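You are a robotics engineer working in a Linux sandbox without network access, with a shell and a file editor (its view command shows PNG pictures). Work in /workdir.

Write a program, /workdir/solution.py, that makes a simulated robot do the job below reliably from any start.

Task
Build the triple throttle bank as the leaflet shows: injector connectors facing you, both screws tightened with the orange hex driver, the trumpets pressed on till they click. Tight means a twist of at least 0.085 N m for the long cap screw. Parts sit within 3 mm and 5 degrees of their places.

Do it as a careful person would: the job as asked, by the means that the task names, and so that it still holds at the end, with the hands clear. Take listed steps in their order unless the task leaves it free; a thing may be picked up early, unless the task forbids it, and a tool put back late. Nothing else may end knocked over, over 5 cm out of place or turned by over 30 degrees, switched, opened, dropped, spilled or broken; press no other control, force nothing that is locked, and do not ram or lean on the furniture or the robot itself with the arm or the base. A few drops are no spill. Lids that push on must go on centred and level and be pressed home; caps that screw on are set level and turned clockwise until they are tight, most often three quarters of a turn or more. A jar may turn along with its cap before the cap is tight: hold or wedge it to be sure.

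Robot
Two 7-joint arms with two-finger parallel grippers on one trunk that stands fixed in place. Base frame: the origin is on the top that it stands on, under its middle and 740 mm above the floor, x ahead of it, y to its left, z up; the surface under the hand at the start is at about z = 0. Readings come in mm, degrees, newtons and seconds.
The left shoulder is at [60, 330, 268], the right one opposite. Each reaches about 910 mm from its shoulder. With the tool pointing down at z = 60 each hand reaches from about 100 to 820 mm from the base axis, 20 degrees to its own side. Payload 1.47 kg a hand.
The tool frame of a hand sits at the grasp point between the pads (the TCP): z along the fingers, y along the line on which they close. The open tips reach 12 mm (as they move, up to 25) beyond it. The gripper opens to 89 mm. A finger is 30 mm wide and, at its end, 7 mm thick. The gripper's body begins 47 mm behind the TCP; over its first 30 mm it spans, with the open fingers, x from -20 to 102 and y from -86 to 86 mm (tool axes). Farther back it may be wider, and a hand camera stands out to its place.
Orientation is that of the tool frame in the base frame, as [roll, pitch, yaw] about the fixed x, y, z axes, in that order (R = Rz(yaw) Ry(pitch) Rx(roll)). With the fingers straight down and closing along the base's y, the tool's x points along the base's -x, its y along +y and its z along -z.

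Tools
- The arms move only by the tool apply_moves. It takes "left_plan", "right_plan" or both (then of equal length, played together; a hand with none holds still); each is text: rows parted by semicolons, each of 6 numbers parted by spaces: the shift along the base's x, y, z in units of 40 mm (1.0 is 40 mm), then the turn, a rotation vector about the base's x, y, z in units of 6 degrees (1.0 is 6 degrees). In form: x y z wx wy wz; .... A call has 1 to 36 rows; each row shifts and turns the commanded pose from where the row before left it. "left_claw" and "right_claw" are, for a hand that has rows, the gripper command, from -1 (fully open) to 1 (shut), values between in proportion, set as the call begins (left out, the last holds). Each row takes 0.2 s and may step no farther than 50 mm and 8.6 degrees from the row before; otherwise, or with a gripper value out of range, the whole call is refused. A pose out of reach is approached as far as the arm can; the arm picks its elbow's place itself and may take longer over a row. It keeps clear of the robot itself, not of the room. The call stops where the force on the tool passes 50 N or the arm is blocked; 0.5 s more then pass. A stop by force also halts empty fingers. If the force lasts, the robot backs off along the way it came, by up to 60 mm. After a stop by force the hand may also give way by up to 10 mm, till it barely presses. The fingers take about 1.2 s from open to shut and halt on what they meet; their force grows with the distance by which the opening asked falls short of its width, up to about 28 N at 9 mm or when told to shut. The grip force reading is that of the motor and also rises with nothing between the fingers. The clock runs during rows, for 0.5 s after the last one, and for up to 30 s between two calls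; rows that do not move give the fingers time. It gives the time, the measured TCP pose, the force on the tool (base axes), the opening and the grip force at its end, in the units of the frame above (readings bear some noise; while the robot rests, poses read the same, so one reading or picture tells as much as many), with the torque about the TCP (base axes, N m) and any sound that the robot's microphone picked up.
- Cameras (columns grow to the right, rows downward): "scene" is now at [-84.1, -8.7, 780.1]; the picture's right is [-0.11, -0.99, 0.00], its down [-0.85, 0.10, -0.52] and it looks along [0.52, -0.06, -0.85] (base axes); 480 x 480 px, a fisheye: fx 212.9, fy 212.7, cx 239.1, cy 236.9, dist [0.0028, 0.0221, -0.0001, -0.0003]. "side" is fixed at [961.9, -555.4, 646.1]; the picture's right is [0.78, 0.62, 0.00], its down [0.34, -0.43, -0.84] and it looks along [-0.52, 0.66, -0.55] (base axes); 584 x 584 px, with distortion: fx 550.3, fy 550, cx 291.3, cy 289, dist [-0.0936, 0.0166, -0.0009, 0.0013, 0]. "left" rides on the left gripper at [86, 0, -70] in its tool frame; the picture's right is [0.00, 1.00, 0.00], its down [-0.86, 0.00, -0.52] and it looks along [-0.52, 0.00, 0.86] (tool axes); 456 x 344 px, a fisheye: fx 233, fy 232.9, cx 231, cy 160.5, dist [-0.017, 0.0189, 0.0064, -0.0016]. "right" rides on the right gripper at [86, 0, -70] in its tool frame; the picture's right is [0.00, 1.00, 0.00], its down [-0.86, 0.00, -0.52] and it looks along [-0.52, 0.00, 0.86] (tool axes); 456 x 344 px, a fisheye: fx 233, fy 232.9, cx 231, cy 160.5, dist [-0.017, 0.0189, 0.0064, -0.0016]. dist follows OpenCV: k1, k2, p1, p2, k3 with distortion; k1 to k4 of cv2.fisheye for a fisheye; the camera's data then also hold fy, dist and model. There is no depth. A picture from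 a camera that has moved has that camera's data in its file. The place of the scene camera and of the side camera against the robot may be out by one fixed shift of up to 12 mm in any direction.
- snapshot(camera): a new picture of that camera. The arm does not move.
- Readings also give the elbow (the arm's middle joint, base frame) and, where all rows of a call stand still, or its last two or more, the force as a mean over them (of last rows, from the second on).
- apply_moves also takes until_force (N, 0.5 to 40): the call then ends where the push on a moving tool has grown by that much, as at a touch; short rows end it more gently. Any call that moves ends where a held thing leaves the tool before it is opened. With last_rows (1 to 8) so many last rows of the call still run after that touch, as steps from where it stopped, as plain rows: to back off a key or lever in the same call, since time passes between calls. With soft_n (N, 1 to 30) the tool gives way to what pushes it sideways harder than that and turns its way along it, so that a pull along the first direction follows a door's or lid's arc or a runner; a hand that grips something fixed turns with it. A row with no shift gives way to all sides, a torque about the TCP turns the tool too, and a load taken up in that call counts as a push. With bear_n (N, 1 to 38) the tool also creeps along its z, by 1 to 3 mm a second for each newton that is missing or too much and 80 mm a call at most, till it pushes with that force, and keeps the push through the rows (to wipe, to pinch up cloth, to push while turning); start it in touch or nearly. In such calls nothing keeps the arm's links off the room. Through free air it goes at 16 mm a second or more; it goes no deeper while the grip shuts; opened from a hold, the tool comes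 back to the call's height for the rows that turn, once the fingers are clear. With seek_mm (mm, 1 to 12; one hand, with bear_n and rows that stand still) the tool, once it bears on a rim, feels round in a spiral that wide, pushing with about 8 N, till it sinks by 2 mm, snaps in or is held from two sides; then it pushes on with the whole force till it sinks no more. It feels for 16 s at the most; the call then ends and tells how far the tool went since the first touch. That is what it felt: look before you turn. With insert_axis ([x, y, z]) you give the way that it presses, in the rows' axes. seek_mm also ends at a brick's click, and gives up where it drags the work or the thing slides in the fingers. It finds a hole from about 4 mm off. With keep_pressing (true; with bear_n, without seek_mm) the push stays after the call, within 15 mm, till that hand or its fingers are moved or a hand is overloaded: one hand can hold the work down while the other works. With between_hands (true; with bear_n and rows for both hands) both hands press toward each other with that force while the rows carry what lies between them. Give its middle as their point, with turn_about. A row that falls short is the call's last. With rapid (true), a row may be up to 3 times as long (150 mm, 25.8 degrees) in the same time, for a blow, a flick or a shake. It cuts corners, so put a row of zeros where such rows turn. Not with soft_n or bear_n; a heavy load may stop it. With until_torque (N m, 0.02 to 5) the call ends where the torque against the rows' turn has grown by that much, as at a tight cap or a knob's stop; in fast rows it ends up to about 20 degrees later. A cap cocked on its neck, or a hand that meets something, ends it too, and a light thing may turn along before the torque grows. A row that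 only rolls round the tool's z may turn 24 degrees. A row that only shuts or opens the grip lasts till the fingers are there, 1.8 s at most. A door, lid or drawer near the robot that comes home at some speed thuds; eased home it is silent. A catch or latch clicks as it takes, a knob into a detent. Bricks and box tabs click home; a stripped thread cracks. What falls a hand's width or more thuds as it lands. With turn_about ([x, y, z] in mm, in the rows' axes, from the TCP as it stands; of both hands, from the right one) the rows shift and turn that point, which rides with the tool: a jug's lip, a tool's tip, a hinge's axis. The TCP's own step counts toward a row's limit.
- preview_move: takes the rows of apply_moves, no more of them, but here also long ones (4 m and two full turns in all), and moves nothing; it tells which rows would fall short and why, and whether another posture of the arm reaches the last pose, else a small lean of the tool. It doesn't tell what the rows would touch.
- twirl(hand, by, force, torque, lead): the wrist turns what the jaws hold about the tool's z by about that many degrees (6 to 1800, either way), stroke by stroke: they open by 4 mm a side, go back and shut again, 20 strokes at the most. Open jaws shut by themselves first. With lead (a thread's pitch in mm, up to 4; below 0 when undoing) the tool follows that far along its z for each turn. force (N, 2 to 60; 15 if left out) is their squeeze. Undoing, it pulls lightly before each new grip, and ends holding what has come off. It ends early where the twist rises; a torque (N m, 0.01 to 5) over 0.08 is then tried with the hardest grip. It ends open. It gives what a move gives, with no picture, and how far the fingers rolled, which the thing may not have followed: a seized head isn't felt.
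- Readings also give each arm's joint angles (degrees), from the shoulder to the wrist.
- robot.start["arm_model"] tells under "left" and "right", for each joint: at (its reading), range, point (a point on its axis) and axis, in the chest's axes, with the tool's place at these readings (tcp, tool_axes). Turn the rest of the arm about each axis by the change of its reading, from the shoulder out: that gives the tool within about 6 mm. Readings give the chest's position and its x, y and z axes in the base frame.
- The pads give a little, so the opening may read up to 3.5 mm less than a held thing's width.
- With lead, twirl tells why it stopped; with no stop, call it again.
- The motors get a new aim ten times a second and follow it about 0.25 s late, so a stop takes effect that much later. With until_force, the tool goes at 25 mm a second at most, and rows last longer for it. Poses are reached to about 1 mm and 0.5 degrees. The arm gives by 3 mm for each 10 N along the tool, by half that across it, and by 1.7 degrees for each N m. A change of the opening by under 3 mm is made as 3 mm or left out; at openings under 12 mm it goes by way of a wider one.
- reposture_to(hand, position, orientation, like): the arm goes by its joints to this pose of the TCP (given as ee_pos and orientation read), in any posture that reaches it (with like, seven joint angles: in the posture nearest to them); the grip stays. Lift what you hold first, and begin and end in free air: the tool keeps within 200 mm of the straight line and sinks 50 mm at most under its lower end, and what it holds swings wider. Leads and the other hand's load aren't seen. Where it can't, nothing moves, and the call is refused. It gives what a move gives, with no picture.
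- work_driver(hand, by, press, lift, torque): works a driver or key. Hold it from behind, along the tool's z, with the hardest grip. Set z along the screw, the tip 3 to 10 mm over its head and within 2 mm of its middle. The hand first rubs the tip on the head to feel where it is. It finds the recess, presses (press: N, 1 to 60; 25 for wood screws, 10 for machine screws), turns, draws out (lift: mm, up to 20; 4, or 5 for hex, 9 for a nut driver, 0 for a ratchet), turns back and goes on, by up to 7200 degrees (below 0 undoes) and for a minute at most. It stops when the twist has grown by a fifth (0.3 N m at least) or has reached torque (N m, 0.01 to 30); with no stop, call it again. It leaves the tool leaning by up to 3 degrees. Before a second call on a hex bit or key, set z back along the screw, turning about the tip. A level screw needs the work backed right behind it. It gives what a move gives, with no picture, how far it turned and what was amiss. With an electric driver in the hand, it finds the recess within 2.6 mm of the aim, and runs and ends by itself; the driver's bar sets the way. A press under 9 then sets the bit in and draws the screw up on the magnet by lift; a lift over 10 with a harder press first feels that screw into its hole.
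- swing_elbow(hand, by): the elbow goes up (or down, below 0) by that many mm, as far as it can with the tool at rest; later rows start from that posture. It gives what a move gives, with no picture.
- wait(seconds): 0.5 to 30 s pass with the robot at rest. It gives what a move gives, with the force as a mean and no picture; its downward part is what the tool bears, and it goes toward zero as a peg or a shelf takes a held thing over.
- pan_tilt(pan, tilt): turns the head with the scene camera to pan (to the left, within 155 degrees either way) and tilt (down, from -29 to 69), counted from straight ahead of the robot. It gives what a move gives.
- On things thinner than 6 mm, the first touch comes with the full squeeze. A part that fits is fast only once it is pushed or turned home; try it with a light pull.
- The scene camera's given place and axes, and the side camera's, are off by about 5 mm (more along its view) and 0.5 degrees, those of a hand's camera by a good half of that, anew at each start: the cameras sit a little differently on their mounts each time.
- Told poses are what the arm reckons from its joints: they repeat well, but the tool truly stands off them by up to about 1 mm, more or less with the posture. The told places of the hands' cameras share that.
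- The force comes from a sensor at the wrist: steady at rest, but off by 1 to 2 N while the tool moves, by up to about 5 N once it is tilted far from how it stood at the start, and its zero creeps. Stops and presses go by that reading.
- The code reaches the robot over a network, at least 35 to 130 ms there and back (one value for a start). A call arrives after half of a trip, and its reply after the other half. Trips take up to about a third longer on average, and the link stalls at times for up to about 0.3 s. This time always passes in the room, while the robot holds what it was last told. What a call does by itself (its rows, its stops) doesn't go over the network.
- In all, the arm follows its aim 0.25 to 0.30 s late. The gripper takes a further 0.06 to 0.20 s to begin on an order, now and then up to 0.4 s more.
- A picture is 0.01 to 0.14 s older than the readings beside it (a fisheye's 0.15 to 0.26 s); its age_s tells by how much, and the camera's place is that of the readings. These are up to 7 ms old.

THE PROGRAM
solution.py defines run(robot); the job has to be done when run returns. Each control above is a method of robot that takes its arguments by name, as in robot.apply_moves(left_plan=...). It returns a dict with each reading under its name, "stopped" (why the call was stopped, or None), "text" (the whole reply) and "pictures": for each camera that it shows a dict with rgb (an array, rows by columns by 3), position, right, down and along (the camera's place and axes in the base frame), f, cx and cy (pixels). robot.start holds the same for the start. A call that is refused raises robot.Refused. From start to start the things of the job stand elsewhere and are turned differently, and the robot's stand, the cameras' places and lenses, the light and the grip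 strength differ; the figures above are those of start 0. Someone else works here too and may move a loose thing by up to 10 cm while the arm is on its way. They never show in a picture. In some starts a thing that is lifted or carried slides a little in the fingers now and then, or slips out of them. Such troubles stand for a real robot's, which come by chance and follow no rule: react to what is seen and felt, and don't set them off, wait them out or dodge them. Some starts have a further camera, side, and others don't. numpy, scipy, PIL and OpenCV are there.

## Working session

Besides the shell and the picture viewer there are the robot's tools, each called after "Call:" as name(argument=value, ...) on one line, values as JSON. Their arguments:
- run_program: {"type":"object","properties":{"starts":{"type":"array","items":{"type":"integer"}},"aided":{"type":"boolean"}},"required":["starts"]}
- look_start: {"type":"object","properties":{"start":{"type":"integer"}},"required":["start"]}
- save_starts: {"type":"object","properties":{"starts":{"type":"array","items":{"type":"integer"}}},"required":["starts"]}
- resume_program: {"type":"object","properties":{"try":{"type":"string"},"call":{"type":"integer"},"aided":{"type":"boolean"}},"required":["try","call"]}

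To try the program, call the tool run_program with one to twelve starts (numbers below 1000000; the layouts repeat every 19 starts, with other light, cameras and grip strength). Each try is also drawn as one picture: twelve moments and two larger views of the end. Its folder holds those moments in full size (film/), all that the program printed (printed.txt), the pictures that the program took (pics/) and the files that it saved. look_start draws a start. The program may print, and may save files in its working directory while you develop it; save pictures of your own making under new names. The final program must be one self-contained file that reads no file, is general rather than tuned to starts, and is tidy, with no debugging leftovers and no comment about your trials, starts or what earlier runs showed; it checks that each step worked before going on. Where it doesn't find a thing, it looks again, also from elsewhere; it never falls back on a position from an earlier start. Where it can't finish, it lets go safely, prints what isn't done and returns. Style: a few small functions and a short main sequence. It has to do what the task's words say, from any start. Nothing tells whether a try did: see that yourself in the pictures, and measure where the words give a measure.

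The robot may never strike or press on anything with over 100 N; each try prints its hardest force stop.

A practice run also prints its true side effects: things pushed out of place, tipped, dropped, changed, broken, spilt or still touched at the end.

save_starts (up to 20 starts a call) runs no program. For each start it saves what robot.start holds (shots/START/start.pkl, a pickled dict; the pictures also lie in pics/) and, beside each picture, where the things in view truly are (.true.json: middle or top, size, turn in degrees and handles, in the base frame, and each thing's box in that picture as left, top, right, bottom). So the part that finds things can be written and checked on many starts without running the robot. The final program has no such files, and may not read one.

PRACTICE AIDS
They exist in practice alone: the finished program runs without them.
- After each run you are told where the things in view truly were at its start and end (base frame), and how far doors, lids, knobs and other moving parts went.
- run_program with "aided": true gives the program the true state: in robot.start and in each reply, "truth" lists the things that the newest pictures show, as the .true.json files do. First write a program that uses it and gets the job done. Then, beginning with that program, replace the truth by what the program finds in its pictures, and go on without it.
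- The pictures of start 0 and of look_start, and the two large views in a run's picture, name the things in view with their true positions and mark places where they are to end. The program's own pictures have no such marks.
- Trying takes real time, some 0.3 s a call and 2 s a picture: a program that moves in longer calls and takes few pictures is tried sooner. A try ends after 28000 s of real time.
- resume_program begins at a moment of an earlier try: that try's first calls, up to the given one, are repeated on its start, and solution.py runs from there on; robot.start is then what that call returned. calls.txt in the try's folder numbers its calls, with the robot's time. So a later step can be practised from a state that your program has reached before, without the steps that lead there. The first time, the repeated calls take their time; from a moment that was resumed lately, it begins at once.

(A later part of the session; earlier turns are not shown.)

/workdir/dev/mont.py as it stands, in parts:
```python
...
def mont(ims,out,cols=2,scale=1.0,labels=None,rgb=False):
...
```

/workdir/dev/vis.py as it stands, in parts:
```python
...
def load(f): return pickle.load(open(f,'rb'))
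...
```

```bash
cd /workdir && cat dev/xlib.py dev/vis.py dev/fitbody.py dev/exp.py dev/show.py dev/mont.py solution.py
```

```text
import numpy as np, pickle, os, time
from scipy.spatial.transform import Rotation as Rot
np.set_printoptions(precision=2,suppress=True,linewidth=160)
def R_of(o): return Rot.from_euler('xyz',o,degrees=True).as_matrix()
def down(yaw): return R_of([180,0,yaw])
def Rz(a): return Rot.from_euler('z',a,degrees=True).as_matrix()
def Ry(a): return Rot.from_euler('y',a,degrees=True).as_matrix()
def wrap(a): return (a+180)%360-180
def tip(w): return 12+np.sqrt(55**2-(w/2-8.9)**2)-42.04
SH={'left':np.array([60,330]),'right':np.array([60,-330])}
class X:
    def __init__(s,robot):
        s.r=robot; s.last=robot.start; s.log=[]; s.cmd={}
        for h in SH: s.sync(h)
    def sync(s,h): s.cmd[h]=[s.pos(h),s.R(h)]
    def pos(s,h): return np.array(s.last[h+'_ee_pos'],float)
    def R(s,h): return R_of(s.last[h+'_orientation'])
    def F(s,h): return np.array(s.last[h+'_contact_force'])
    def call(s,name,**k):
        r=getattr(s.r,name)(**k); 
        if 'clock' in r: s.last=r
        return r
    def az(s,h,p): return np.degrees(np.arctan2(p[1]-SH[h][1],p[0]-SH[h][0]))
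    def rel(s,h,p,R): return wrap(np.degrees(np.arctan2(R[1,1],R[0,1]))+90-s.az(h,p))
    def go(s,h,p,R=None,w=None,step=40,hold=0,**k):
        p0,R0=s.cmd[h]; p=np.array(p,float); R=R0 if R is None else R
        r0=s.rel(h,p0,R0); j7=s.last[h+'_joint angles'][6]*(1 if h=='left' else -1)
        r0=j7+wrap(r0-j7)
        dy=s.rel(h,p,R)+s.az(h,p)-r0-s.az(h,p0)
        T=Rot.from_matrix(Rz(-dy)@R@R0.T).as_rotvec(degrees=True)
        n=max(1,int(np.ceil(max(np.linalg.norm(p-p0)/step,(abs(dy)+np.linalg.norm(T))/8))))
        Rs=[Rz(dy*i/n)@Rot.from_rotvec(T*i/n,degrees=True).as_matrix()@R0 for i in range(n+1)]
        rows=[np.r_[(p-p0)/n/40,Rot.from_matrix(Rs[i+1]@Rs[i].T).as_rotvec(degrees=True)/6] for i in range(n)]+[np.zeros(6)]*hold
        s.cmd[h]=[p,R]
        while rows:
            a={h+'_plan':'; '.join(' '.join('%.5f'%v for v in r) for r in rows[:36])}
            if w is not None: a[h+'_claw']=float(np.clip(1-w/44.5,-1,1))
            r=s.call('apply_moves',**a,**k); rows=rows[36:]
            if r['stopped']: print('STOP',r['stopped']); s.sync(h); break
        if np.linalg.norm(s.pos(h)-s.cmd[h][0])>3 and not k and False: pass
        return r
    def grip(s,h,w):
        r=s.call('apply_moves',**{h+'_plan':'0 0 0 0 0 0',h+'_claw':float(np.clip(1-w/44.5,-1,1))}); return r
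    def st(s,h,tag=''):
        r=s.last; extra={k:v for k,v in r.items() if not k.startswith(('left','right','chest','head','text','truth','pictures','clock','arm_model','stops so far','stopped in')) and v is not None}
        print(tag,'t',r['clock'],s.pos(h),np.array(r[h+'_orientation'])[1:],'F',r[h+'_contact_force'],'T',r[h+'_wrist_torque'],'w',r[h+'_width'],r[h+'_grip_force'],extra)
    def snap(s,cam,tag,settle=True):
        if settle: s.call('wait',seconds=0.5)
        r=s.call('snapshot',camera=cam)
        d=dict(r['pictures'][cam]); d['tag']=tag; d['cam']=cam
        for h in('left','right'):
            d[h+'_pos']=s.pos(h); d[h+'_R']=s.R(h); d[h+'_w']=s.last[h+'_width']; d[h+'_q']=s.last[h+'_joint angles']
        d['truth']=r.get('truth')
        s.log.append(d); return d
    def view(s,h,target,yaw,dist,tilt,tag,ang=5):
        R=down(yaw)@Ry(-tilt); a=np.radians(31-ang)
        tcp=np.array(target)-R@(np.array([86,0,-70])+dist*np.array([-np.sin(a),0,np.cos(a)]))
        s.go(h,tcp,R); return s.snap(h,tag)
    def save(s,name='log.pkl'): pickle.dump(s.log,open(name,'wb'))
import numpy as np, cv2, pickle
from scipy.spatial.transform import Rotation as Rot
from scipy import ndimage as ndi, optimize
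class Cam:
    def __init__(s,d,corr=None):
        s.d=d; s.rgb=d['rgb']; s.f=d['f']; s.fy=d.get('fy',d['f']); s.cx=d['cx']; s.cy=d['cy']; s.k=np.array(d['dist']); s.model=d['model']
        M=np.array([d['right'],d['down'],d['along']],float).T
        u,_,vt=np.linalg.svd(M); s.M0=u@vt; s.p0=np.array(d['position'],float); s.set(corr)
    def set(s,corr):
        corr=np.zeros(6) if corr is None else corr
        s.p=s.p0+s.M0@corr[:3]; s.M=s.M0@Rot.from_rotvec(np.radians(corr[3:])).as_matrix(); return s
    def proj(s,P):
        q=(np.asarray(P,float)-s.p)@s.M
        r=np.hypot(q[...,0],q[...,1])+1e-12
        if s.model=='fisheye':
            t=np.arctan2(r,q[...,2]); t2=t*t
            g=t*(1+t2*(s.k[0]+t2*(s.k[1]+t2*(s.k[2]+t2*s.k[3]))))/r
            return np.stack([s.f*g*q[...,0]+s.cx,s.fy*g*q[...,1]+s.cy],-1)
        x=q[...,0]/q[...,2]; y=q[...,1]/q[...,2]; r2=x*x+y*y; k=s.k
        g=1+r2*(k[0]+r2*(k[1]+r2*k[4]))
        return np.stack([s.f*(x*g+2*k[2]*x*y+k[3]*(r2+2*x*x))+s.cx,s.fy*(y*g+k[2]*(r2+2*y*y)+2*k[3]*x*y)+s.cy],-1)
    def ray(s,uv):
        uv=np.asarray(uv,float); x=(uv[...,0]-s.cx)/s.f; y=(uv[...,1]-s.cy)/s.fy
        r=np.hypot(x,y)+1e-12; t=r.copy()
        for _ in range(10):
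            t2=t*t; t=r/(1+t2*(s.k[0]+t2*(s.k[1]+t2*(s.k[2]+t2*s.k[3]))))
        return np.stack([np.sin(t)*x/r,np.sin(t)*y/r,np.cos(t)],-1)@s.M.T
    def at_z(s,uv,z):
        d=s.ray(uv); return s.p+d*((z-s.p[2])/d[...,2])[...,None]
    def plane(s,o,u,v,nu,nv):
        a,b=np.meshgrid(np.arange(nu),np.arange(nv))
        uv=s.proj(np.array(o)+a[...,None]*np.array(u)+b[...,None]*np.array(v)).astype(np.float32)
        return cv2.remap(s.rgb,uv[...,0],uv[...,1],cv2.INTER_CUBIC)
def tri(cams,uvs):
    A=np.zeros((3,3)); b=np.zeros(3)
    for c,uv in zip(cams,uvs):
        d=c.ray(uv); P=np.eye(3)-np.outer(d,d); A+=P; b+=P@c.p
    return np.linalg.solve(A,b)
def load(f): return pickle.load(open(f,'rb'))
def circ(c,r,n=48):
    a=np.arange(n)*2*np.pi/n
    return np.array(c,float)+r*np.c_[np.cos(a),np.sin(a),0*a]
def draw(cam,curves,scale=3,box=None,col=(255,255,0),gain=1.0):
    im=cv2.resize(np.clip(cam.rgb*gain,0,255).astype(np.uint8),None,fx=scale,fy=scale,interpolation=cv2.INTER_CUBIC)
    for P in curves:
        for u,v in (cam.proj(P)+0.5)*scale-0.5:
            if 0<=u<im.shape[1]-1 and 0<=v<im.shape[0]-1: im[int(round(v)),int(round(u))]=col
    if box is not None: im=im[box[1]*scale:box[3]*scale,box[0]*scale:box[2]*scale]
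    return im
def normals(cam,P,T):
    uv=cam.proj(P); t=cam.proj(P+0.1*T)-uv
    t/=np.linalg.norm(t,axis=-1,keepdims=True)+1e-12
    return uv,np.stack([t[...,1],-t[...,0]],-1)
def find_edges(img,uv,n,pol,S):
    s=np.arange(-S-1,S+1.01,0.5)
    q=uv[:,None]+s[None,:,None]*n[:,None]
    q=q.astype(np.float32)
    pr=cv2.remap(img,q[...,0],q[...,1],cv2.INTER_CUBIC,borderMode=cv2.BORDER_REPLICATE)
    g=pr[:,2:]-pr[:,:-2]; s=s[1:-1]
    if g.ndim==3: g=np.linalg.norm(g,axis=2)
    else: g=np.where(pol[:,None]==0,abs(g),g*pol[:,None])
    pk=(g[:,1:-1]>=g[:,:-2])&(g[:,1:-1]>g[:,2:])
    sc=np.where(pk,g[:,1:-1],0)*np.exp(-0.5*(s[1:-1]/S)**2)
    k=sc.argmax(1)+1; i=np.arange(len(k))
    a,b,c=g[i,k-1],g[i,k],g[i,k+1]
    off=s[k]+0.25*(a-c)/np.minimum(a-2*b+c,-1e-6)
    ok=(sc.max(1)>0)&(uv[:,0]>4)&(uv[:,1]>4)&(uv[:,0]<img.shape[1]-5)&(uv[:,1]<img.shape[0]-5)
    return np.where(ok,off,0),np.where(ok,b,0)
def ring(c,r,n=40):
    a=np.arange(n)*2*np.pi/n
    return np.array(c,float)+r*np.c_[np.cos(a),np.sin(a),0*a],np.c_[-np.sin(a),np.cos(a),0*a]
def grey(rgb,s=0.6): return cv2.GaussianBlur(rgb.astype(np.float32).mean(2),(0,0),s)
import sys; sys.path.insert(0,'/workdir/dev')
from vis import *
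from mont import mont
np.set_printoptions(precision=2,suppress=True,linewidth=160)
names=dict(x=450,y=-25,yaw=0,pitch=80,zs=42,rs=17,zh=36,rh=8.4,px=25,zp=62,rp=11.7,zph=54,rph=3,bx=-51,zb=78,rbo=20.5,rbi=17.2)
K=list(names)
def model(v,cam):
    m=dict(zip(K,v)); out=[]
    R=Rot.from_euler('z',m['yaw'],degrees=True).as_matrix(); o=np.array([m['x'],m['y'],0])
    def add(c,r,pol,n,hole=None):
        P,T=ring(c,r,n); P=P@R.T+o; T=T@R.T; vis=np.ones(n,bool)
        if hole:
            q=P+(cam.p-P)*((hole[0]-P[:,2])/(cam.p[2]-P[:,2]))[:,None]
            vis=np.linalg.norm(q[:,:2]-(np.array(c)@R.T+o)[:2],axis=1)<hole[1]
        out.append((P,T,np.full(n,pol),vis))
    for k in (-1,0,1):
        y=k*m['pitch']
        add([0,y,m['zs']],m['rs'],1,40); add([0,y,m['zh']],m['rh'],-1,28,(m['zs'],11.5))
        add([m['bx'],y,m['zb']],m['rbo'],1,40); add([m['bx'],y,m['zb']],m['rbi'],-1,40)
    for k in (-.5,.5):
        y=k*m['pitch']
        add([m['px'],y,m['zp']],m['rp'],1,32); add([m['px'],y,m['zph']],m['rph'],-1,12,(m['zp'],7))
    return [np.concatenate(a) for a in zip(*out)]
def fit(ds,v0,c0=np.zeros(6),fixed=()):
    cams=[Cam(d) for d in ds]; G=[grey(d['rgb']) for d in ds]
    x=np.r_[v0,c0]; nv=len(v0)
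    for S in (7,6,5,4,3,2.5,2,2,1.5,1.5,1.5):
        Js=[];rs=[];ws=[];per=[]
        for c,g in zip(cams,G):
            c.set(x[nv:]); P,T,pol,vis=model(x[:nv],c); uv,n=normals(c,P,T)
            off,st=find_edges(g,uv,n,pol,S)
            J=np.zeros((len(P),len(x)))
            for j in range(len(x)):
                y=x.copy(); y[j]+=0.01; c.set(y[nv:])
                J[:,j]=((c.proj(model(y[:nv],c)[0])-uv)*n).sum(1)/0.01
            w=vis*(uv[:,1]<195)*np.clip(st/8,0,1)/(1+(off/(0.3*S))**2)**2
            Js.append(J);rs.append(off);ws.append(w)
        J=np.vstack(Js);r=np.concatenate(rs);w=np.concatenate(ws)
        lam=np.full(len(x),1.0); lam[2:nv]=300 if S>3 else 1
        for f in fixed: lam[K.index(f)]=1e9
        x+=np.linalg.solve(J.T@(J*w[:,None])+np.diag(lam),J.T@(w*r))
    for c,d,J,r,w in zip(cams,ds,Js,rs,ws):
        c.set(x[nv:]); A=J[:,:2]; print('   ',d['tag'],np.linalg.solve(A.T@(A*w[:,None]),A.T@(w*r)),round(w.sum()),end='')
    print(); print({k:round(float(a),2) for k,a in zip(K,x)},x[nv:])
    return x,cams
if __name__=='__main__':
  for f in ('runs/005_start4/log.pkl','runs/005_start17/log.pkl'):
    L=load(f)
    for h in ('right','left'):
        ds=[d for d in L if d['cam']==h and d['tag'].startswith('body')]
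        x,cams=fit(ds,np.array(list(names.values()),float))
        if h=='right': keep=[draw(c,[model(x[:len(K)],c)[0]],3,(60,0,400,220)) for c in cams[2::3]]
  mont(keep[:4],'my/a.png',2,1,rgb=True)
import sys; sys.path.insert(0,'/workdir/dev')
from xlib import *
import fitbody
def U(a): return np.array([np.cos(np.radians(a)),np.sin(np.radians(a)),0])
def truth(x,name,near=None,cam='side'):
    T=[t for t in x.call('snapshot',camera=cam)['truth'] if t['name']==name]
    if near is not None: T.sort(key=lambda t:np.linalg.norm(np.array(t['centre'][:2])-near[:2]))
    return T
def pt(x,name,near,tag='',cam='side'):
    t=truth(x,name,near,cam)[0]; print('   TRUE',tag,name,t['centre'],t['yaw'],t['tilt'],t['foot_top_z'])
def calib(x,h,y0):
    ds=[]
    x.go(h,[450,y0,250],down(0))
    for yaw in (-70,0,70): ds.append(x.view(h,[450,y0,60],yaw,170,0,f'cal{h}{yaw}',ang=12))
    v0=np.array([450,y0,0,80,49,16.6,44,8.1,25,66,11.6,59,2.85,-50,83.5,20.55,16.7])
    v,_=fitbody.fit(ds,v0,fixed=fitbody.K[3:]); return np.array([v[0],v[1],0]),v[2]
def pick(x,h,p,yaw,ztip,w,wopen,wgrip,hz=190):
    x.go(h,[*x.cmd[h][0][:2],hz]); x.go(h,[p[0],p[1],hz],down(yaw),w=wopen)
    z=ztip+tip(w); x.go(h,[p[0],p[1],z+20]); x.go(h,[p[0],p[1],z],step=10); x.st(h,'down')
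    x.grip(h,wgrip); x.st(h,'gripped'); x.go(h,[p[0],p[1],z+20],step=10); x.go(h,[p[0],p[1],hz]); x.st(h,'lifted')
def steps(x,h,dz,n,tag):
    for i in range(n):
        x.go(h,x.cmd[h][0]-[0,0,dz],hold=2); x.st(h,f'{tag} cmd {x.cmd[h][0][2]:.1f}')
        if abs(x.F(h)[2])>36: break
def push(x,h,F,tag='push',maxd=40,step=3,lat=True):
    z0=x.cmd[h][0][2]
    for i in range(30):
        f=x.F(h)
        if f[2]>F-1.5 or z0-x.pos(h)[2]>maxd: break
        d=np.array([0.12*f[0]*lat,0.12*f[1]*lat,-min(step,(F-f[2])*0.45+0.3)])
        d[:2][abs(f[:2])<1.5]=0
        x.go(h,x.cmd[h][0]+d,hold=1); x.st(h,f'{tag} cmd {x.cmd[h][0]}')
def unload(x,h):
    x.go(h,x.pos(h)); x.st(h,'unload')
import pickle,sys
sys.path.insert(0,'/workdir/dev')
from mont import mont
L=pickle.load(open(sys.argv[1],'rb'))
cols=int(sys.argv[3]); sc=float(sys.argv[4])
tags=sys.argv[5:]
S=[d for t in tags for d in L if d['tag']==t]
mont([d['rgb'] for d in S],sys.argv[2],cols,sc,[d['tag'] for d in S],rgb=True)
import cv2, numpy as np, sys
def mont(ims,out,cols=2,scale=1.0,labels=None,rgb=False):
    o=[]
    for k,i in enumerate(ims):
        if isinstance(i,str): i=cv2.imread(i)
        elif rgb: i=i[...,::-1]
        i=cv2.resize(np.ascontiguousarray(i),None,fx=scale,fy=scale,interpolation=cv2.INTER_CUBIC if scale>1 else cv2.INTER_AREA)
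        if labels: cv2.putText(i,str(labels[k]),(4,14),cv2.FONT_HERSHEY_SIMPLEX,0.45,(0,255,255),1,cv2.LINE_AA)
        o.append(i)
    H=max(i.shape[0] for i in o); W=max(i.shape[1] for i in o)
    o=[np.pad(i,((0,H-i.shape[0]),(0,W-i.shape[1]),(0,0))) for i in o]
    while len(o)%cols: o.append(np.zeros_like(o[0]))
    cv2.imwrite(out,np.vstack([np.hstack(o[k:k+cols]) for k in range(0,len(o),cols)]))
if __name__=='__main__':
    mont(sys.argv[4:],sys.argv[1],int(sys.argv[2]),float(sys.argv[3]),[a.split('/')[-1] for a in sys.argv[4:]])
import sys; sys.path.insert(0,'/workdir/dev')
from exp import *
def run(robot):
    x=X(robot)
    x.go('left',[380,450,320],down(0))
    for p in ([380,-420],[560,-420],[560,-100],[400,-100]):
        x.go('right',[*p,300],down(0)); x.snap('right',f'r{p[0]}_{p[1]}',False)
    x.go('right',[380,-450,320],down(0))
    for p in ([380,420],[560,420],[560,100],[400,100]):
        x.go('left',[*p,300],down(0)); x.snap('left',f'l{p[0]}_{p[1]}',False)
    x.save()
```

View /workdir/start0/pics/000_scene.png

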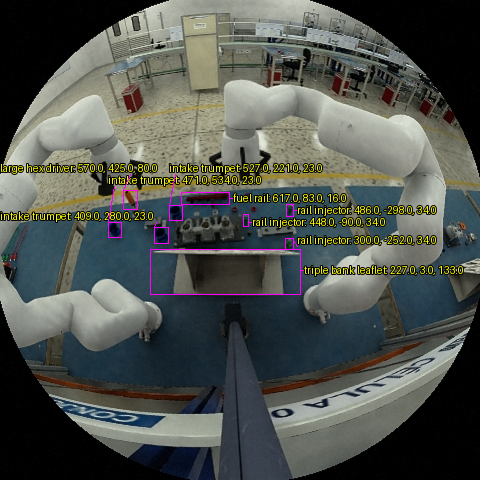

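View /workdir/start0/pics/000_side.png

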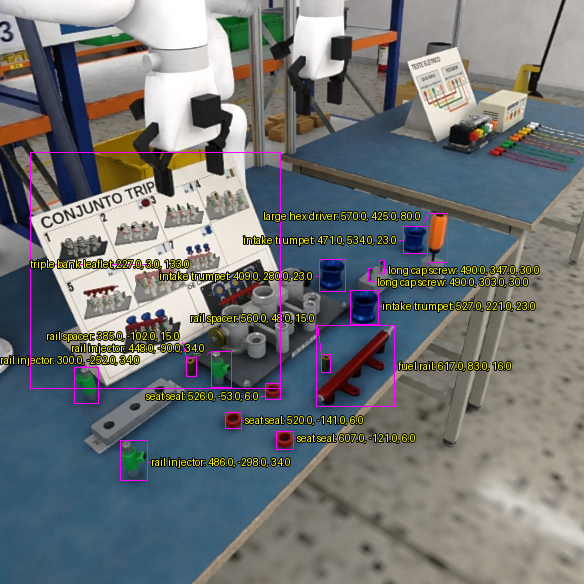

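View /workdir/runs/009_start3/film.png

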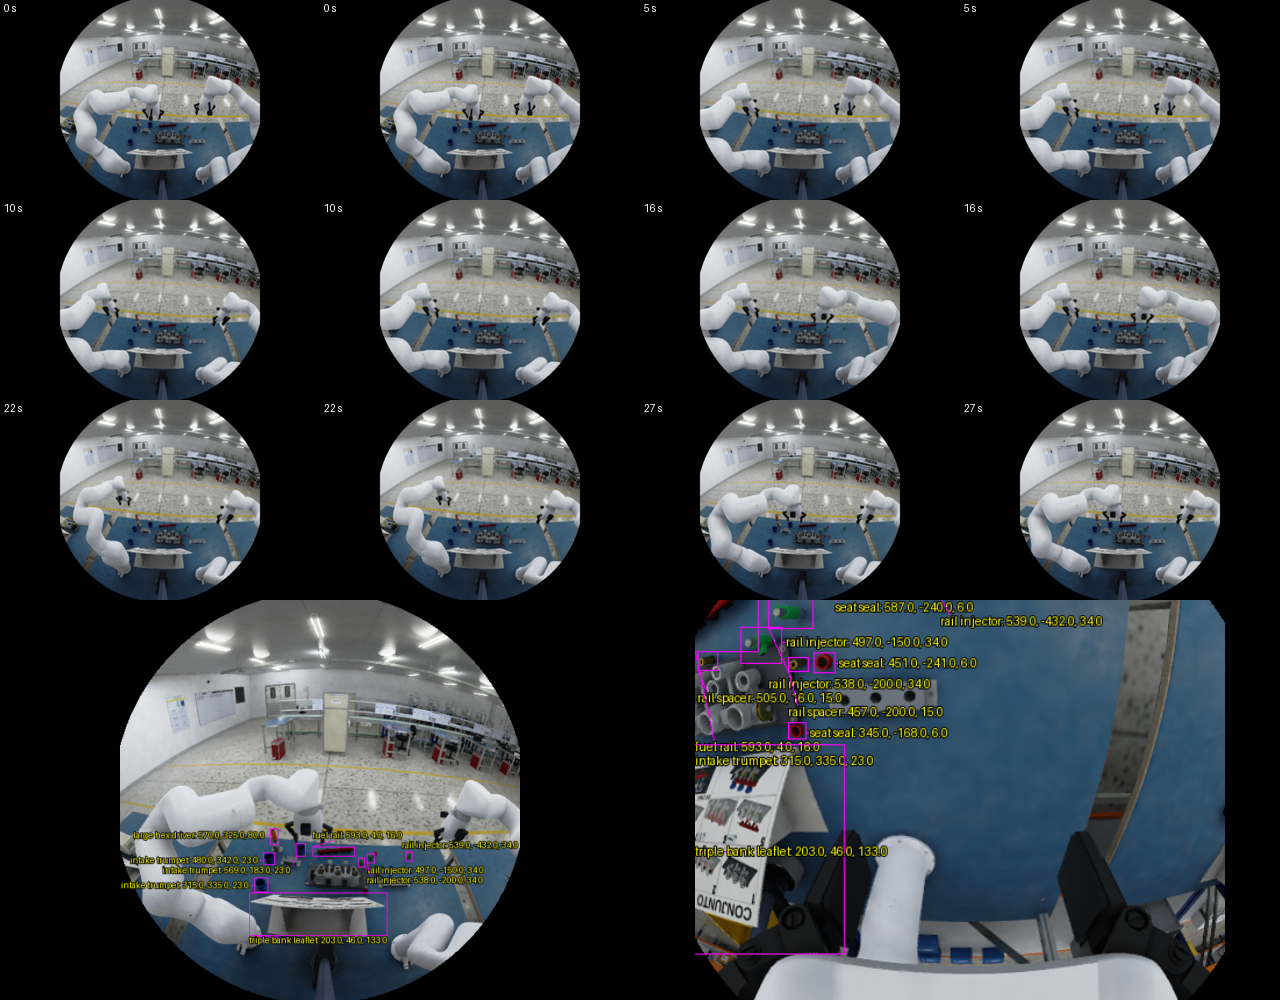

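View /workdir/my/leaf.png

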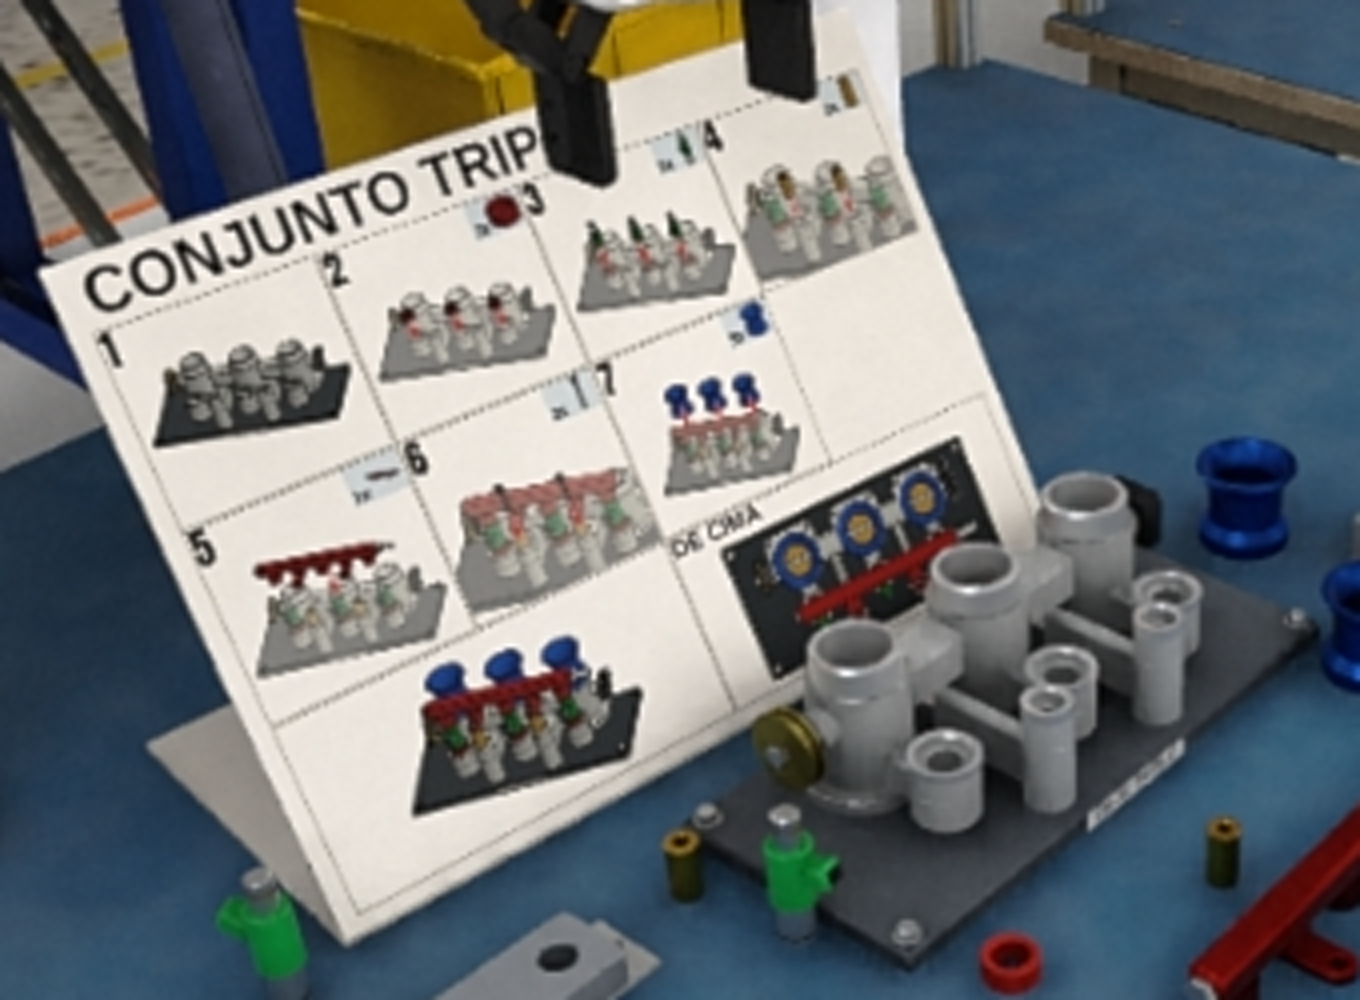

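```bash
cd /workdir && cat runs/009_start3/calls.txt | cut -c1-150; python3 -c "
import pickle,numpy as np,json
np.set_printoptions(precision=1,suppress=True,linewidth=200)
for s in (3,15,0):
    S=pickle.load(open(f'shots/{s}/start.pkl','rb'))
    print(s,'start',S['left_ee_pos'],S['left_joint angles'],S['left_elbow'],'|',S['right_ee_pos'],S['right_joint angles'],S['right_elbow'])
    for d in pickle.load(open(f'runs/009_start{s}/log.pkl','rb')):
        print('  ',d['tag'],d['left_q'],d['right_q'])
S=pickle.load(open('shots/0/start.pkl','rb'))
print(S['arm_model'])
for s in range(19):
    S=pickle.load(open(f'shots/{s}/start.pkl','rb'))
    print(s,S['left_ee_pos'],S['left_joint angles'],'|',S['right_ee_pos'],S['right_joint angles'],S['chest position'], list(S['pictures']))
"; ls runs/009_start3 runs/009_start3/film
```

```text
1 5.2 s apply_moves
2 10.4 s apply_moves
3 10.6 s snapshot
4 12.3 s apply_moves
5 12.4 s snapshot
6 14.7 s apply_moves
7 14.8 s snapshot
8 16.4 s apply_moves
9 16.5 s snapshot
10 18.9 s apply_moves
11 19.8 s apply_moves
12 19.9 s snapshot
13 22.3 s apply_moves
14 22.4 s snapshot
15 24.7 s apply_moves
16 24.8 s snapshot
17 27.0 s apply_moves
18 27.1 s snapshot
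3 start [447.9, 116.3, 277.9] [27.1, -6.7, 1.7, 116.0, 0.2, 70.7, -151.3] [75.2, 321.1, 564.9] | [424.3, -257.4, 375.6] [88.9, -41.8, -50.2, 110.5, -31.1, 98.0, -137.7] [97.0, -501.2, 508.9]
   r380_-420 [-15.4, -27.1, -4.2, 127.6, -1.8, 79.4, -18.9] [28.2, -35.7, -33.4, 131.3, -19.2, 80.3, 3.6]
   r560_-420 [-15.5, -27.1, -4.2, 127.6, -1.8, 79.4, -18.9] [32.6, 8.2, -46.1, 98.1, 5.9, 76.4, -14.6]
   r560_-100 [-15.4, -27.1, -4.2, 127.6, -1.8, 79.4, -18.9] [53.0, 17.0, -34.0, 86.6, 9.3, 79.4, 18.6]
   r400_-100 [-15.4, -27.1, -4.2, 127.6, -1.8, 79.5, -18.8] [65.0, -15.2, -27.3, 119.1, -7.4, 74.6, 40.4]
   l380_420 [-14.1, -29.1, -1.4, 132.4, -0.6, 76.7, -15.1] [45.8, -44.8, -45.7, 125.3, -30.2, 89.4, 10.0]
   l560_420 [-11.5, 5.2, 1.2, 98.8, 0.1, 75.9, -10.3] [45.8, -44.8, -45.7, 125.3, -30.2, 89.4, 10.0]
   l560_100 [10.6, 14.4, 16.6, 87.6, -4.1, 78.5, 27.6] [45.7, -44.8, -45.7, 125.4, -30.3, 89.4, 10.0]
   l400_100 [12.8, -14.2, 19.0, 119.2, 4.9, 74.3, 29.9] [45.7, -44.8, -45.7, 125.4, -30.2, 89.4, 10.0]
15 start [384.5, 78.2, 333.8] [37.4, -13.4, 0.5, 113.6, 0.0, 79.6, -142.3] [45.9, 340.0, 565.0] | [433.7, -330.1, 333.2] [69.3, -38.1, -49.8, 118.3, -28.1, 88.7, -153.0] [43.0, -487.9, 520.0]
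   r380_-420 [-11.8, -27.0, -7.0, 127.3, -3.1, 79.5, -17.6] [16.7, -32.1, -25.2, 131.3, -13.3, 78.7, -2.3]
   r560_-420 [-11.8, -27.0, -7.0, 127.3, -3.1, 79.5, -17.6] [19.2, 6.9, -31.4, 97.9, 3.7, 76.5, -12.9]
   r560_-100 [-11.8, -27.0, -7.0, 127.3, -3.1, 79.5, -17.6] [40.0, 15.3, -18.1, 86.4, 4.8, 79.1, 21.6]
   r400_-100 [-11.8, -27.0, -7.0, 127.3, -3.1, 79.5, -17.6] [46.1, -13.4, -10.8, 118.7, -2.6, 74.5, 36.3]
   l380_420 [-10.5, -28.9, -4.2, 132.0, -2.1, 76.7, -13.8] [31.6, -36.4, -38.2, 125.9, -21.6, 84.7, 1.4]
   l560_420 [-8.1, 5.8, -2.4, 98.1, 0.4, 76.1, -10.7] [31.6, -36.4, -38.2, 125.9, -21.6, 84.6, 1.4]
   l560_100 [13.4, 14.6, 13.2, 87.2, -3.5, 78.5, 26.9] [31.6, -36.4, -38.2, 125.9, -21.6, 84.6, 1.4]
   l400_100 [16.0, -14.2, 16.1, 119.4, 4.0, 74.1, 30.4] [31.6, -36.4, -38.2, 125.9, -21.5, 84.6, 1.4]
0 start [363.8, 286.5, 375.9] [36.6, -34.8, -19.0, 121.6, -10.7, 91.7, -159.5] [-31.1, 419.0, 537.1] | [387.3, -57.7, 345.4] [36.4, -10.2, 3.1, 108.6, 0.5, 81.7, -140.7] [58.0, -328.1, 566.0]
   r380_-420 [-11.1, -27.2, -7.6, 127.3, -3.3, 79.7, -17.2] [-11.1, -28.6, -3.8, 132.0, -1.9, 76.6, -13.9]
   r560_-420 [-11.1, -27.1, -7.6, 127.3, -3.3, 79.7, -17.2] [-8.6, 5.9, -1.8, 98.2, 0.2, 76.0, -10.4]
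   r560_-100 [-11.1, -27.2, -7.6, 127.3, -3.3, 79.7, -17.2] [13.1, 14.8, 13.7, 87.1, -3.6, 78.7, 27.1]
   r400_-100 [-11.1, -27.2, -7.6, 127.3, -3.3, 79.7, -17.2] [15.5, -13.7, 16.5, 118.9, 4.0, 74.3, 30.5]
   l380_420 [-9.8, -28.9, -4.8, 131.9, -2.2, 76.8, -13.4] [0.0, -27.8, -16.1, 127.2, -7.6, 79.9, -13.0]
   l560_420 [-7.3, 5.7, -3.1, 98.2, 0.5, 76.2, -10.5] [-0.1, -27.8, -16.1, 127.2, -7.6, 79.8, -13.0]
   l560_100 [14.0, 14.5, 12.6, 87.1, -3.2, 78.6, 26.9] [-0.1, -27.8, -16.1, 127.2, -7.6, 79.8, -13.0]
   l400_100 [16.7, -14.1, 15.6, 119.3, 3.9, 74.3, 30.8] [-0.1, -27.8, -16.1, 127.1, -7.6, 79.9, -13.0]
{'left': {'at': [36.64, -34.78, -18.99, 121.63, -10.71, 91.65, -159.46], 'range': [[-175.0, 175.0], [-116.0, 118.0], [-175.0, 175.0], [-3.0, 181.0], [-175.0, 175.0], [-95.0, 178.0], [-175.0, 175.0]], 'point': [[60.0, 330.0, 0.0], [60.0, 330.0, 0.0], [-74.1, 429.7, 240.7], [-31.2, 419.1, 269.0], [292.4, 313.2, 354.9], [292.4, 313.2, 354.9], [363.6, 286.5, 257.9]], 'axis': [[0.0, 0.0, -1.0], [0.5968, 0.8024, 0.0], [0.4577, -0.3404, -0.8214], [0.3498, 0.9182, -0.1856], [-0.936, 0.3508, -0.0285], [0.351, 0.9364, 0.0002], [0.0002, -0.0002, 1.0]], 'slides': [False, False, False, False, False, False, False], 'tcp': [363.5, 286.6, 108.1], 'tool_axes': [[-1.0, 0.0001, 0.0002], [0.0001, 1.0, 0.0002], [-0.0002, 0.0002, -1.0]]}, 'right': {'at': [36.37, -10.17, 3.08, 108.58, 0.51, 81.67, -140.67], 'range': [[-175.0, 175.0], [-116.0, 118.0], [-175.0, 175.0], [-3.0, 181.0], [-175.0, 175.0], [-95.0, 178.0], [-175.0, 175.0]], 'point': [[60.0, -330.0, 0.0], [60.0, -330.0, 0.0], [18.4, -360.7, 288.4], [58.2, -327.8, 297.7], [328.7, -105.4, 324.1], [328.7, -105.4, 324.1], [387.4, -57.4, 227.0]], 'axis': [[0.0, 0.0, 1.0], [-0.593, 0.8052, 0.0], [-0.1421, -0.1047, 0.9843], [-0.6347, 0.7727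, -0.0095], [0.7653, 0.6268, -0.1466], [-0.6337, 0.7736, -0.0008], [-0.0009, -0.0017, -1.0]], 'slides': [False, False, False, False, False, False, False], 'tcp': [387.2, -57.6, 77.2], 'tool_axes': [[-1.0, 0.0, 0.0009], [0.0, 1.0, -0.0017], [-0.0009, -0.0017, -1.0]]}}
0 [363.8, 286.5, 375.9] [36.6, -34.8, -19.0, 121.6, -10.7, 91.7, -159.5] | [387.3, -57.7, 345.4] [36.4, -10.2, 3.1, 108.6, 0.5, 81.7, -140.7] [0.1, -0.0, 268.1] ['scene', 'right', 'left', 'side']
1 [367.2, 138.5, 350.7] [61.1, -24.9, -22.6, 118.7, -9.4, 84.4, -138.6] | [410.0, -214.7, 279.6] [78.5, -34.8, -47.9, 128.2, -25.7, 78.0, -138.1] [0.2, 0.1, 267.9] ['scene', 'right', 'left', 'side']
2 [370.4, 127.3, 300.3] [54.3, -22.3, -17.7, 125.9, -6.9, 75.5, -140.5] | [416.7, -200.6, 294.3] [80.0, -31.6, -47.9, 124.2, -23.2, 79.1, -138.7] [0.2, -0.1, 268.0] ['scene', 'right', 'left', 'side']
3 [447.9, 116.3, 277.9] [27.1, -6.7, 1.7, 116.0, 0.2, 70.7, -151.3] | [424.3, -257.4, 375.6] [88.9, -41.8, -50.2, 110.5, -31.1, 98.0, -137.7] [-0.2, -0.0, 268.2] ['scene', 'right', 'left', 'side']
4 [358.5, 157.5, 345.0] [61.6, -28.8, -23.8, 122.1, -11.2, 84.8, -138.5] | [366.0, -139.2, 335.7] [60.6, -25.2, -22.6, 121.4, -9.5, 82.2, -138.7] [-0.1, -0.2, 268.0] ['scene', 'right', 'left', 'side']
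5 [373.1, 118.7, 362.3] [60.6, -20.8, -21.2, 114.0, -7.4, 85.5, -138.8] | [430.7, -169.4, 282.0] [82.5, -24.2, -50.3, 122.3, -19.1, 74.5, -139.9] [-0.1, 0.2, 268.1] ['scene', 'right', 'left', 'side']
6 [462.2, 21.2, 365.6] [24.6, 6.6, 14.1, 86.6, -1.6, 87.0, -141.3] | [446.6, -409.6, 274.3] [66.4, -41.5, -60.1, 123.3, -35.4, 82.2, -160.4] [-0.0, 0.3, 267.9] ['scene', 'right', 'left', 'side']
7 [447.2, 121.0, 289.1] [41.9, -7.7, -12.7, 115.1, -1.8, 72.4, -150.1] | [407.4, -219.9, 300.3] [78.2, -36.1, -46.4, 125.7, -25.6, 81.9, -138.1] [-0.0, -0.1, 268.0] ['scene', 'right', 'left', 'side']
8 [440.5, 142.7, 293.0] [83.5, -17.7, -50.5, 117.2, -14.1, 74.7, -141.7] | [412.8, -209.0, 301.7] [79.8, -33.8, -47.3, 124.1, -24.5, 81.2, -138.2] [0.2, -0.1, 268.0] ['scene', 'right', 'left', 'side']
9 [366.9, 136.3, 320.4] [61.4, -25.1, -23.3, 123.8, -10.0, 79.6, -138.3] | [339.7, -195.8, 367.4] [62.4, -36.4, -24.5, 122.7, -14.3, 91.1, -138.0] [0.1, 0.1, 267.9] ['scene', 'right', 'left', 'side']
10 [425.4, 182.6, 306.3] [39.2, -17.2, -14.9, 121.0, -4.5, 75.6, -153.9] | [363.1, -147.3, 373.4] [59.6, -25.5, -21.4, 115.6, -9.1, 88.5, -139.6] [0.1, -0.2, 268.0] ['scene', 'right', 'left', 'side']
11 [377.4, 103.8, 298.1] [49.8, -17.7, -12.4, 123.0, -3.9, 74.4, -141.0] | [390.7, -248.9, 336.8] [74.3, -40.7, -41.7, 123.1, -25.7, 89.7, -139.6] [-0.0, 0.1, 268.0] ['scene', 'right', 'left', 'side']
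12 [373.4, 117.9, 314.3] [51.2, -20.3, -14.4, 122.4, -5.1, 77.4, -141.2] | [418.1, -198.7, 305.1] [81.1, -31.7, -48.0, 122.4, -23.4, 80.8, -138.3] [0.1, 0.1, 268.1] ['scene', 'right', 'left', 'side']
13 [319.5, 25.7, 382.1] [39.3, -14.5, 8.6, 106.6, 2.1, 87.8, -132.5] | [402.0, -388.5, 285.7] [62.1, -49.5, -50.7, 129.4, -36.2, 87.6, -154.5] [-0.1, 0.3, 268.1] ['scene', 'right', 'left', 'side']
14 [472.3, 265.2, 272.5] [77.1, -24.8, -58.5, 120.9, -21.9, 73.8, -152.6] | [351.2, -173.8, 369.1] [63.4, -31.8, -24.7, 119.7, -12.7, 89.7, -137.9] [0.0, 0.2, 268.0] ['scene', 'right', 'left', 'side']
15 [384.5, 78.2, 333.8] [37.4, -13.4, 0.5, 113.6, 0.0, 79.6, -142.3] | [433.7, -330.1, 333.2] [69.3, -38.1, -49.8, 118.3, -28.1, 88.7, -153.0] [0.1, -0.1, 268.0] ['scene', 'right', 'left', 'side']
16 [446.3, 120.7, 279.3] [51.6, -8.0, -21.8, 116.5, -3.1, 71.0, -149.0] | [347.8, -180.6, 369.4] [62.7, -33.0, -24.5, 120.4, -13.0, 90.2, -138.1] [-0.0, -0.1, 268.1] ['scene', 'right', 'left', 'side']
17 [381.7, 86.4, 379.1] [45.4, -13.8, -7.0, 106.5, -1.7, 87.2, -141.4] | [355.1, -164.9, 355.1] [63.5, -30.6, -25.0, 121.3, -12.4, 86.9, -137.7] [-0.1, -0.2, 267.9] ['scene', 'right', 'left', 'side']
18 [418.4, 198.3, 309.7] [84.7, -33.5, -49.8, 121.3, -25.2, 82.6, -136.4] | [373.9, -116.1, 326.4] [55.4, -20.4, -17.5, 120.1, -6.0, 79.4, -140.1] [0.1, -0.0, 268.1] ['scene', 'right', 'left', 'side']
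runs/009_start3:
calls.txt
film
film.png
log.pkl
pics
printed.txt
solution.py

runs/009_start3/film:
00_0s.png
01_0s.png
02_5s.png
03_5s.png
04_10s.png
05_10s.png
06_16s.png
07_16s.png
08_22s.png
09_22s.png
10_27s.png
11_27s.png
```

```bash
cd /workdir && python3 -c "
import cv2,sys
sys.path.insert(0,'dev')
from mont import mont
ims=[]
for s in (3,15):
  import glob
  F=sorted(glob.glob(f'runs/009_start{s}/film/*.png'))
  for f in (F[0],F[2],F[8],F[11]):
    i=cv2.imread(f); print(i.shape); h,w=i.shape[:2]
    ims.append(i[int(h*.45):int(h*.95),int(w*.05):int(w*.6)])
mont(ims,'my/a.png',4,1.5)
"; python3 -c "
import json,glob
for s in range(19):
    seen={}
    for f in glob.glob(f'/workdir/shots/{s}/pics/*.true.json'):
        T=json.load(open(f)); T=T if isinstance(T,list) else T.get('things',T)
        for t in T:
            if 'leaflet' in t['name'] or 'driver' in t['name']: seen[t['name']]=(t['centre'],t['yaw'])
    print(s,seen)
"
```

```text
(400, 640, 3)
(400, 640, 3)
(400, 640, 3)
(400, 640, 3)
(400, 640, 3)
(400, 640, 3)
(400, 640, 3)
(400, 640, 3)
0 {'triple bank leaflet': ([227.0, 3.0, 133.0], 83.0), 'large hex driver': ([570.0, 425.0, 80.0], 90.0)}
1 {'large hex driver': ([570.0, 325.0, 80.0], 90.0), 'triple bank leaflet': ([162.0, -16.0, 133.0], 89.0)}
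2 {'triple bank leaflet': ([228.0, -74.0, 133.0], 97.0), 'large hex driver': ([570.0, 325.0, 80.0], 90.0)}
3 {'large hex driver': ([570.0, 325.0, 80.0], 90.0), 'triple bank leaflet': ([195.0, 41.0, 133.0], 97.0)}
4 {'triple bank leaflet': ([185.0, -23.0, 133.0], 88.0), 'large hex driver': ([570.0, 325.0, 80.0], 90.0)}
5 {'triple bank leaflet': ([189.0, -32.0, 133.0], 94.0), 'large hex driver': ([570.0, 325.0, 80.0], 90.0)}
6 {'large hex driver': ([570.0, 225.0, 80.0], 90.0), 'triple bank leaflet': ([169.0, -34.0, 133.0], 94.0)}
7 {'large hex driver': ([570.0, 325.0, 80.0], 90.0), 'triple bank leaflet': ([175.0, -36.0, 133.0], 86.0)}
8 {'triple bank leaflet': ([180.0, 32.0, 133.0], 90.0), 'large hex driver': ([570.0, 425.0, 80.0], 90.0)}
9 {'large hex driver': ([570.0, 325.0, 80.0], 90.0), 'triple bank leaflet': ([180.0, -61.0, 133.0], 90.0)}
10 {'large hex driver': ([570.0, 325.0, 80.0], 90.0), 'triple bank leaflet': ([232.0, 81.0, 133.0], 91.0)}
11 {'triple bank leaflet': ([211.0, 10.0, 133.0], 104.0), 'large hex driver': ([570.0, 275.0, 80.0], 90.0)}
12 {'triple bank leaflet': ([191.0, -27.0, 133.0], 94.0), 'large hex driver': ([570.0, 325.0, 80.0], 90.0)}
13 {'triple bank leaflet': ([223.0, -48.0, 133.0], 77.0), 'large hex driver': ([570.0, 225.0, 80.0], 90.0)}
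14 {'large hex driver': ([570.0, 425.0, 80.0], 90.0), 'triple bank leaflet': ([234.0, 134.0, 133.0], 89.0)}
15 {'triple bank leaflet': ([163.0, 9.0, 133.0], 92.0), 'large hex driver': ([570.0, 325.0, 80.0], 90.0)}
16 {'large hex driver': ([570.0, 325.0, 80.0], 90.0), 'triple bank leaflet': ([191.0, -41.0, 133.0], 85.0)}
17 {'triple bank leaflet': ([171.0, 11.0, 133.0], 92.0), 'large hex driver': ([570.0, 325.0, 80.0], 90.0)}
18 {'large hex driver': ([570.0, 425.0, 80.0], 90.0), 'triple bank leaflet': ([195.0, 65.0, 133.0], 91.0)}
```

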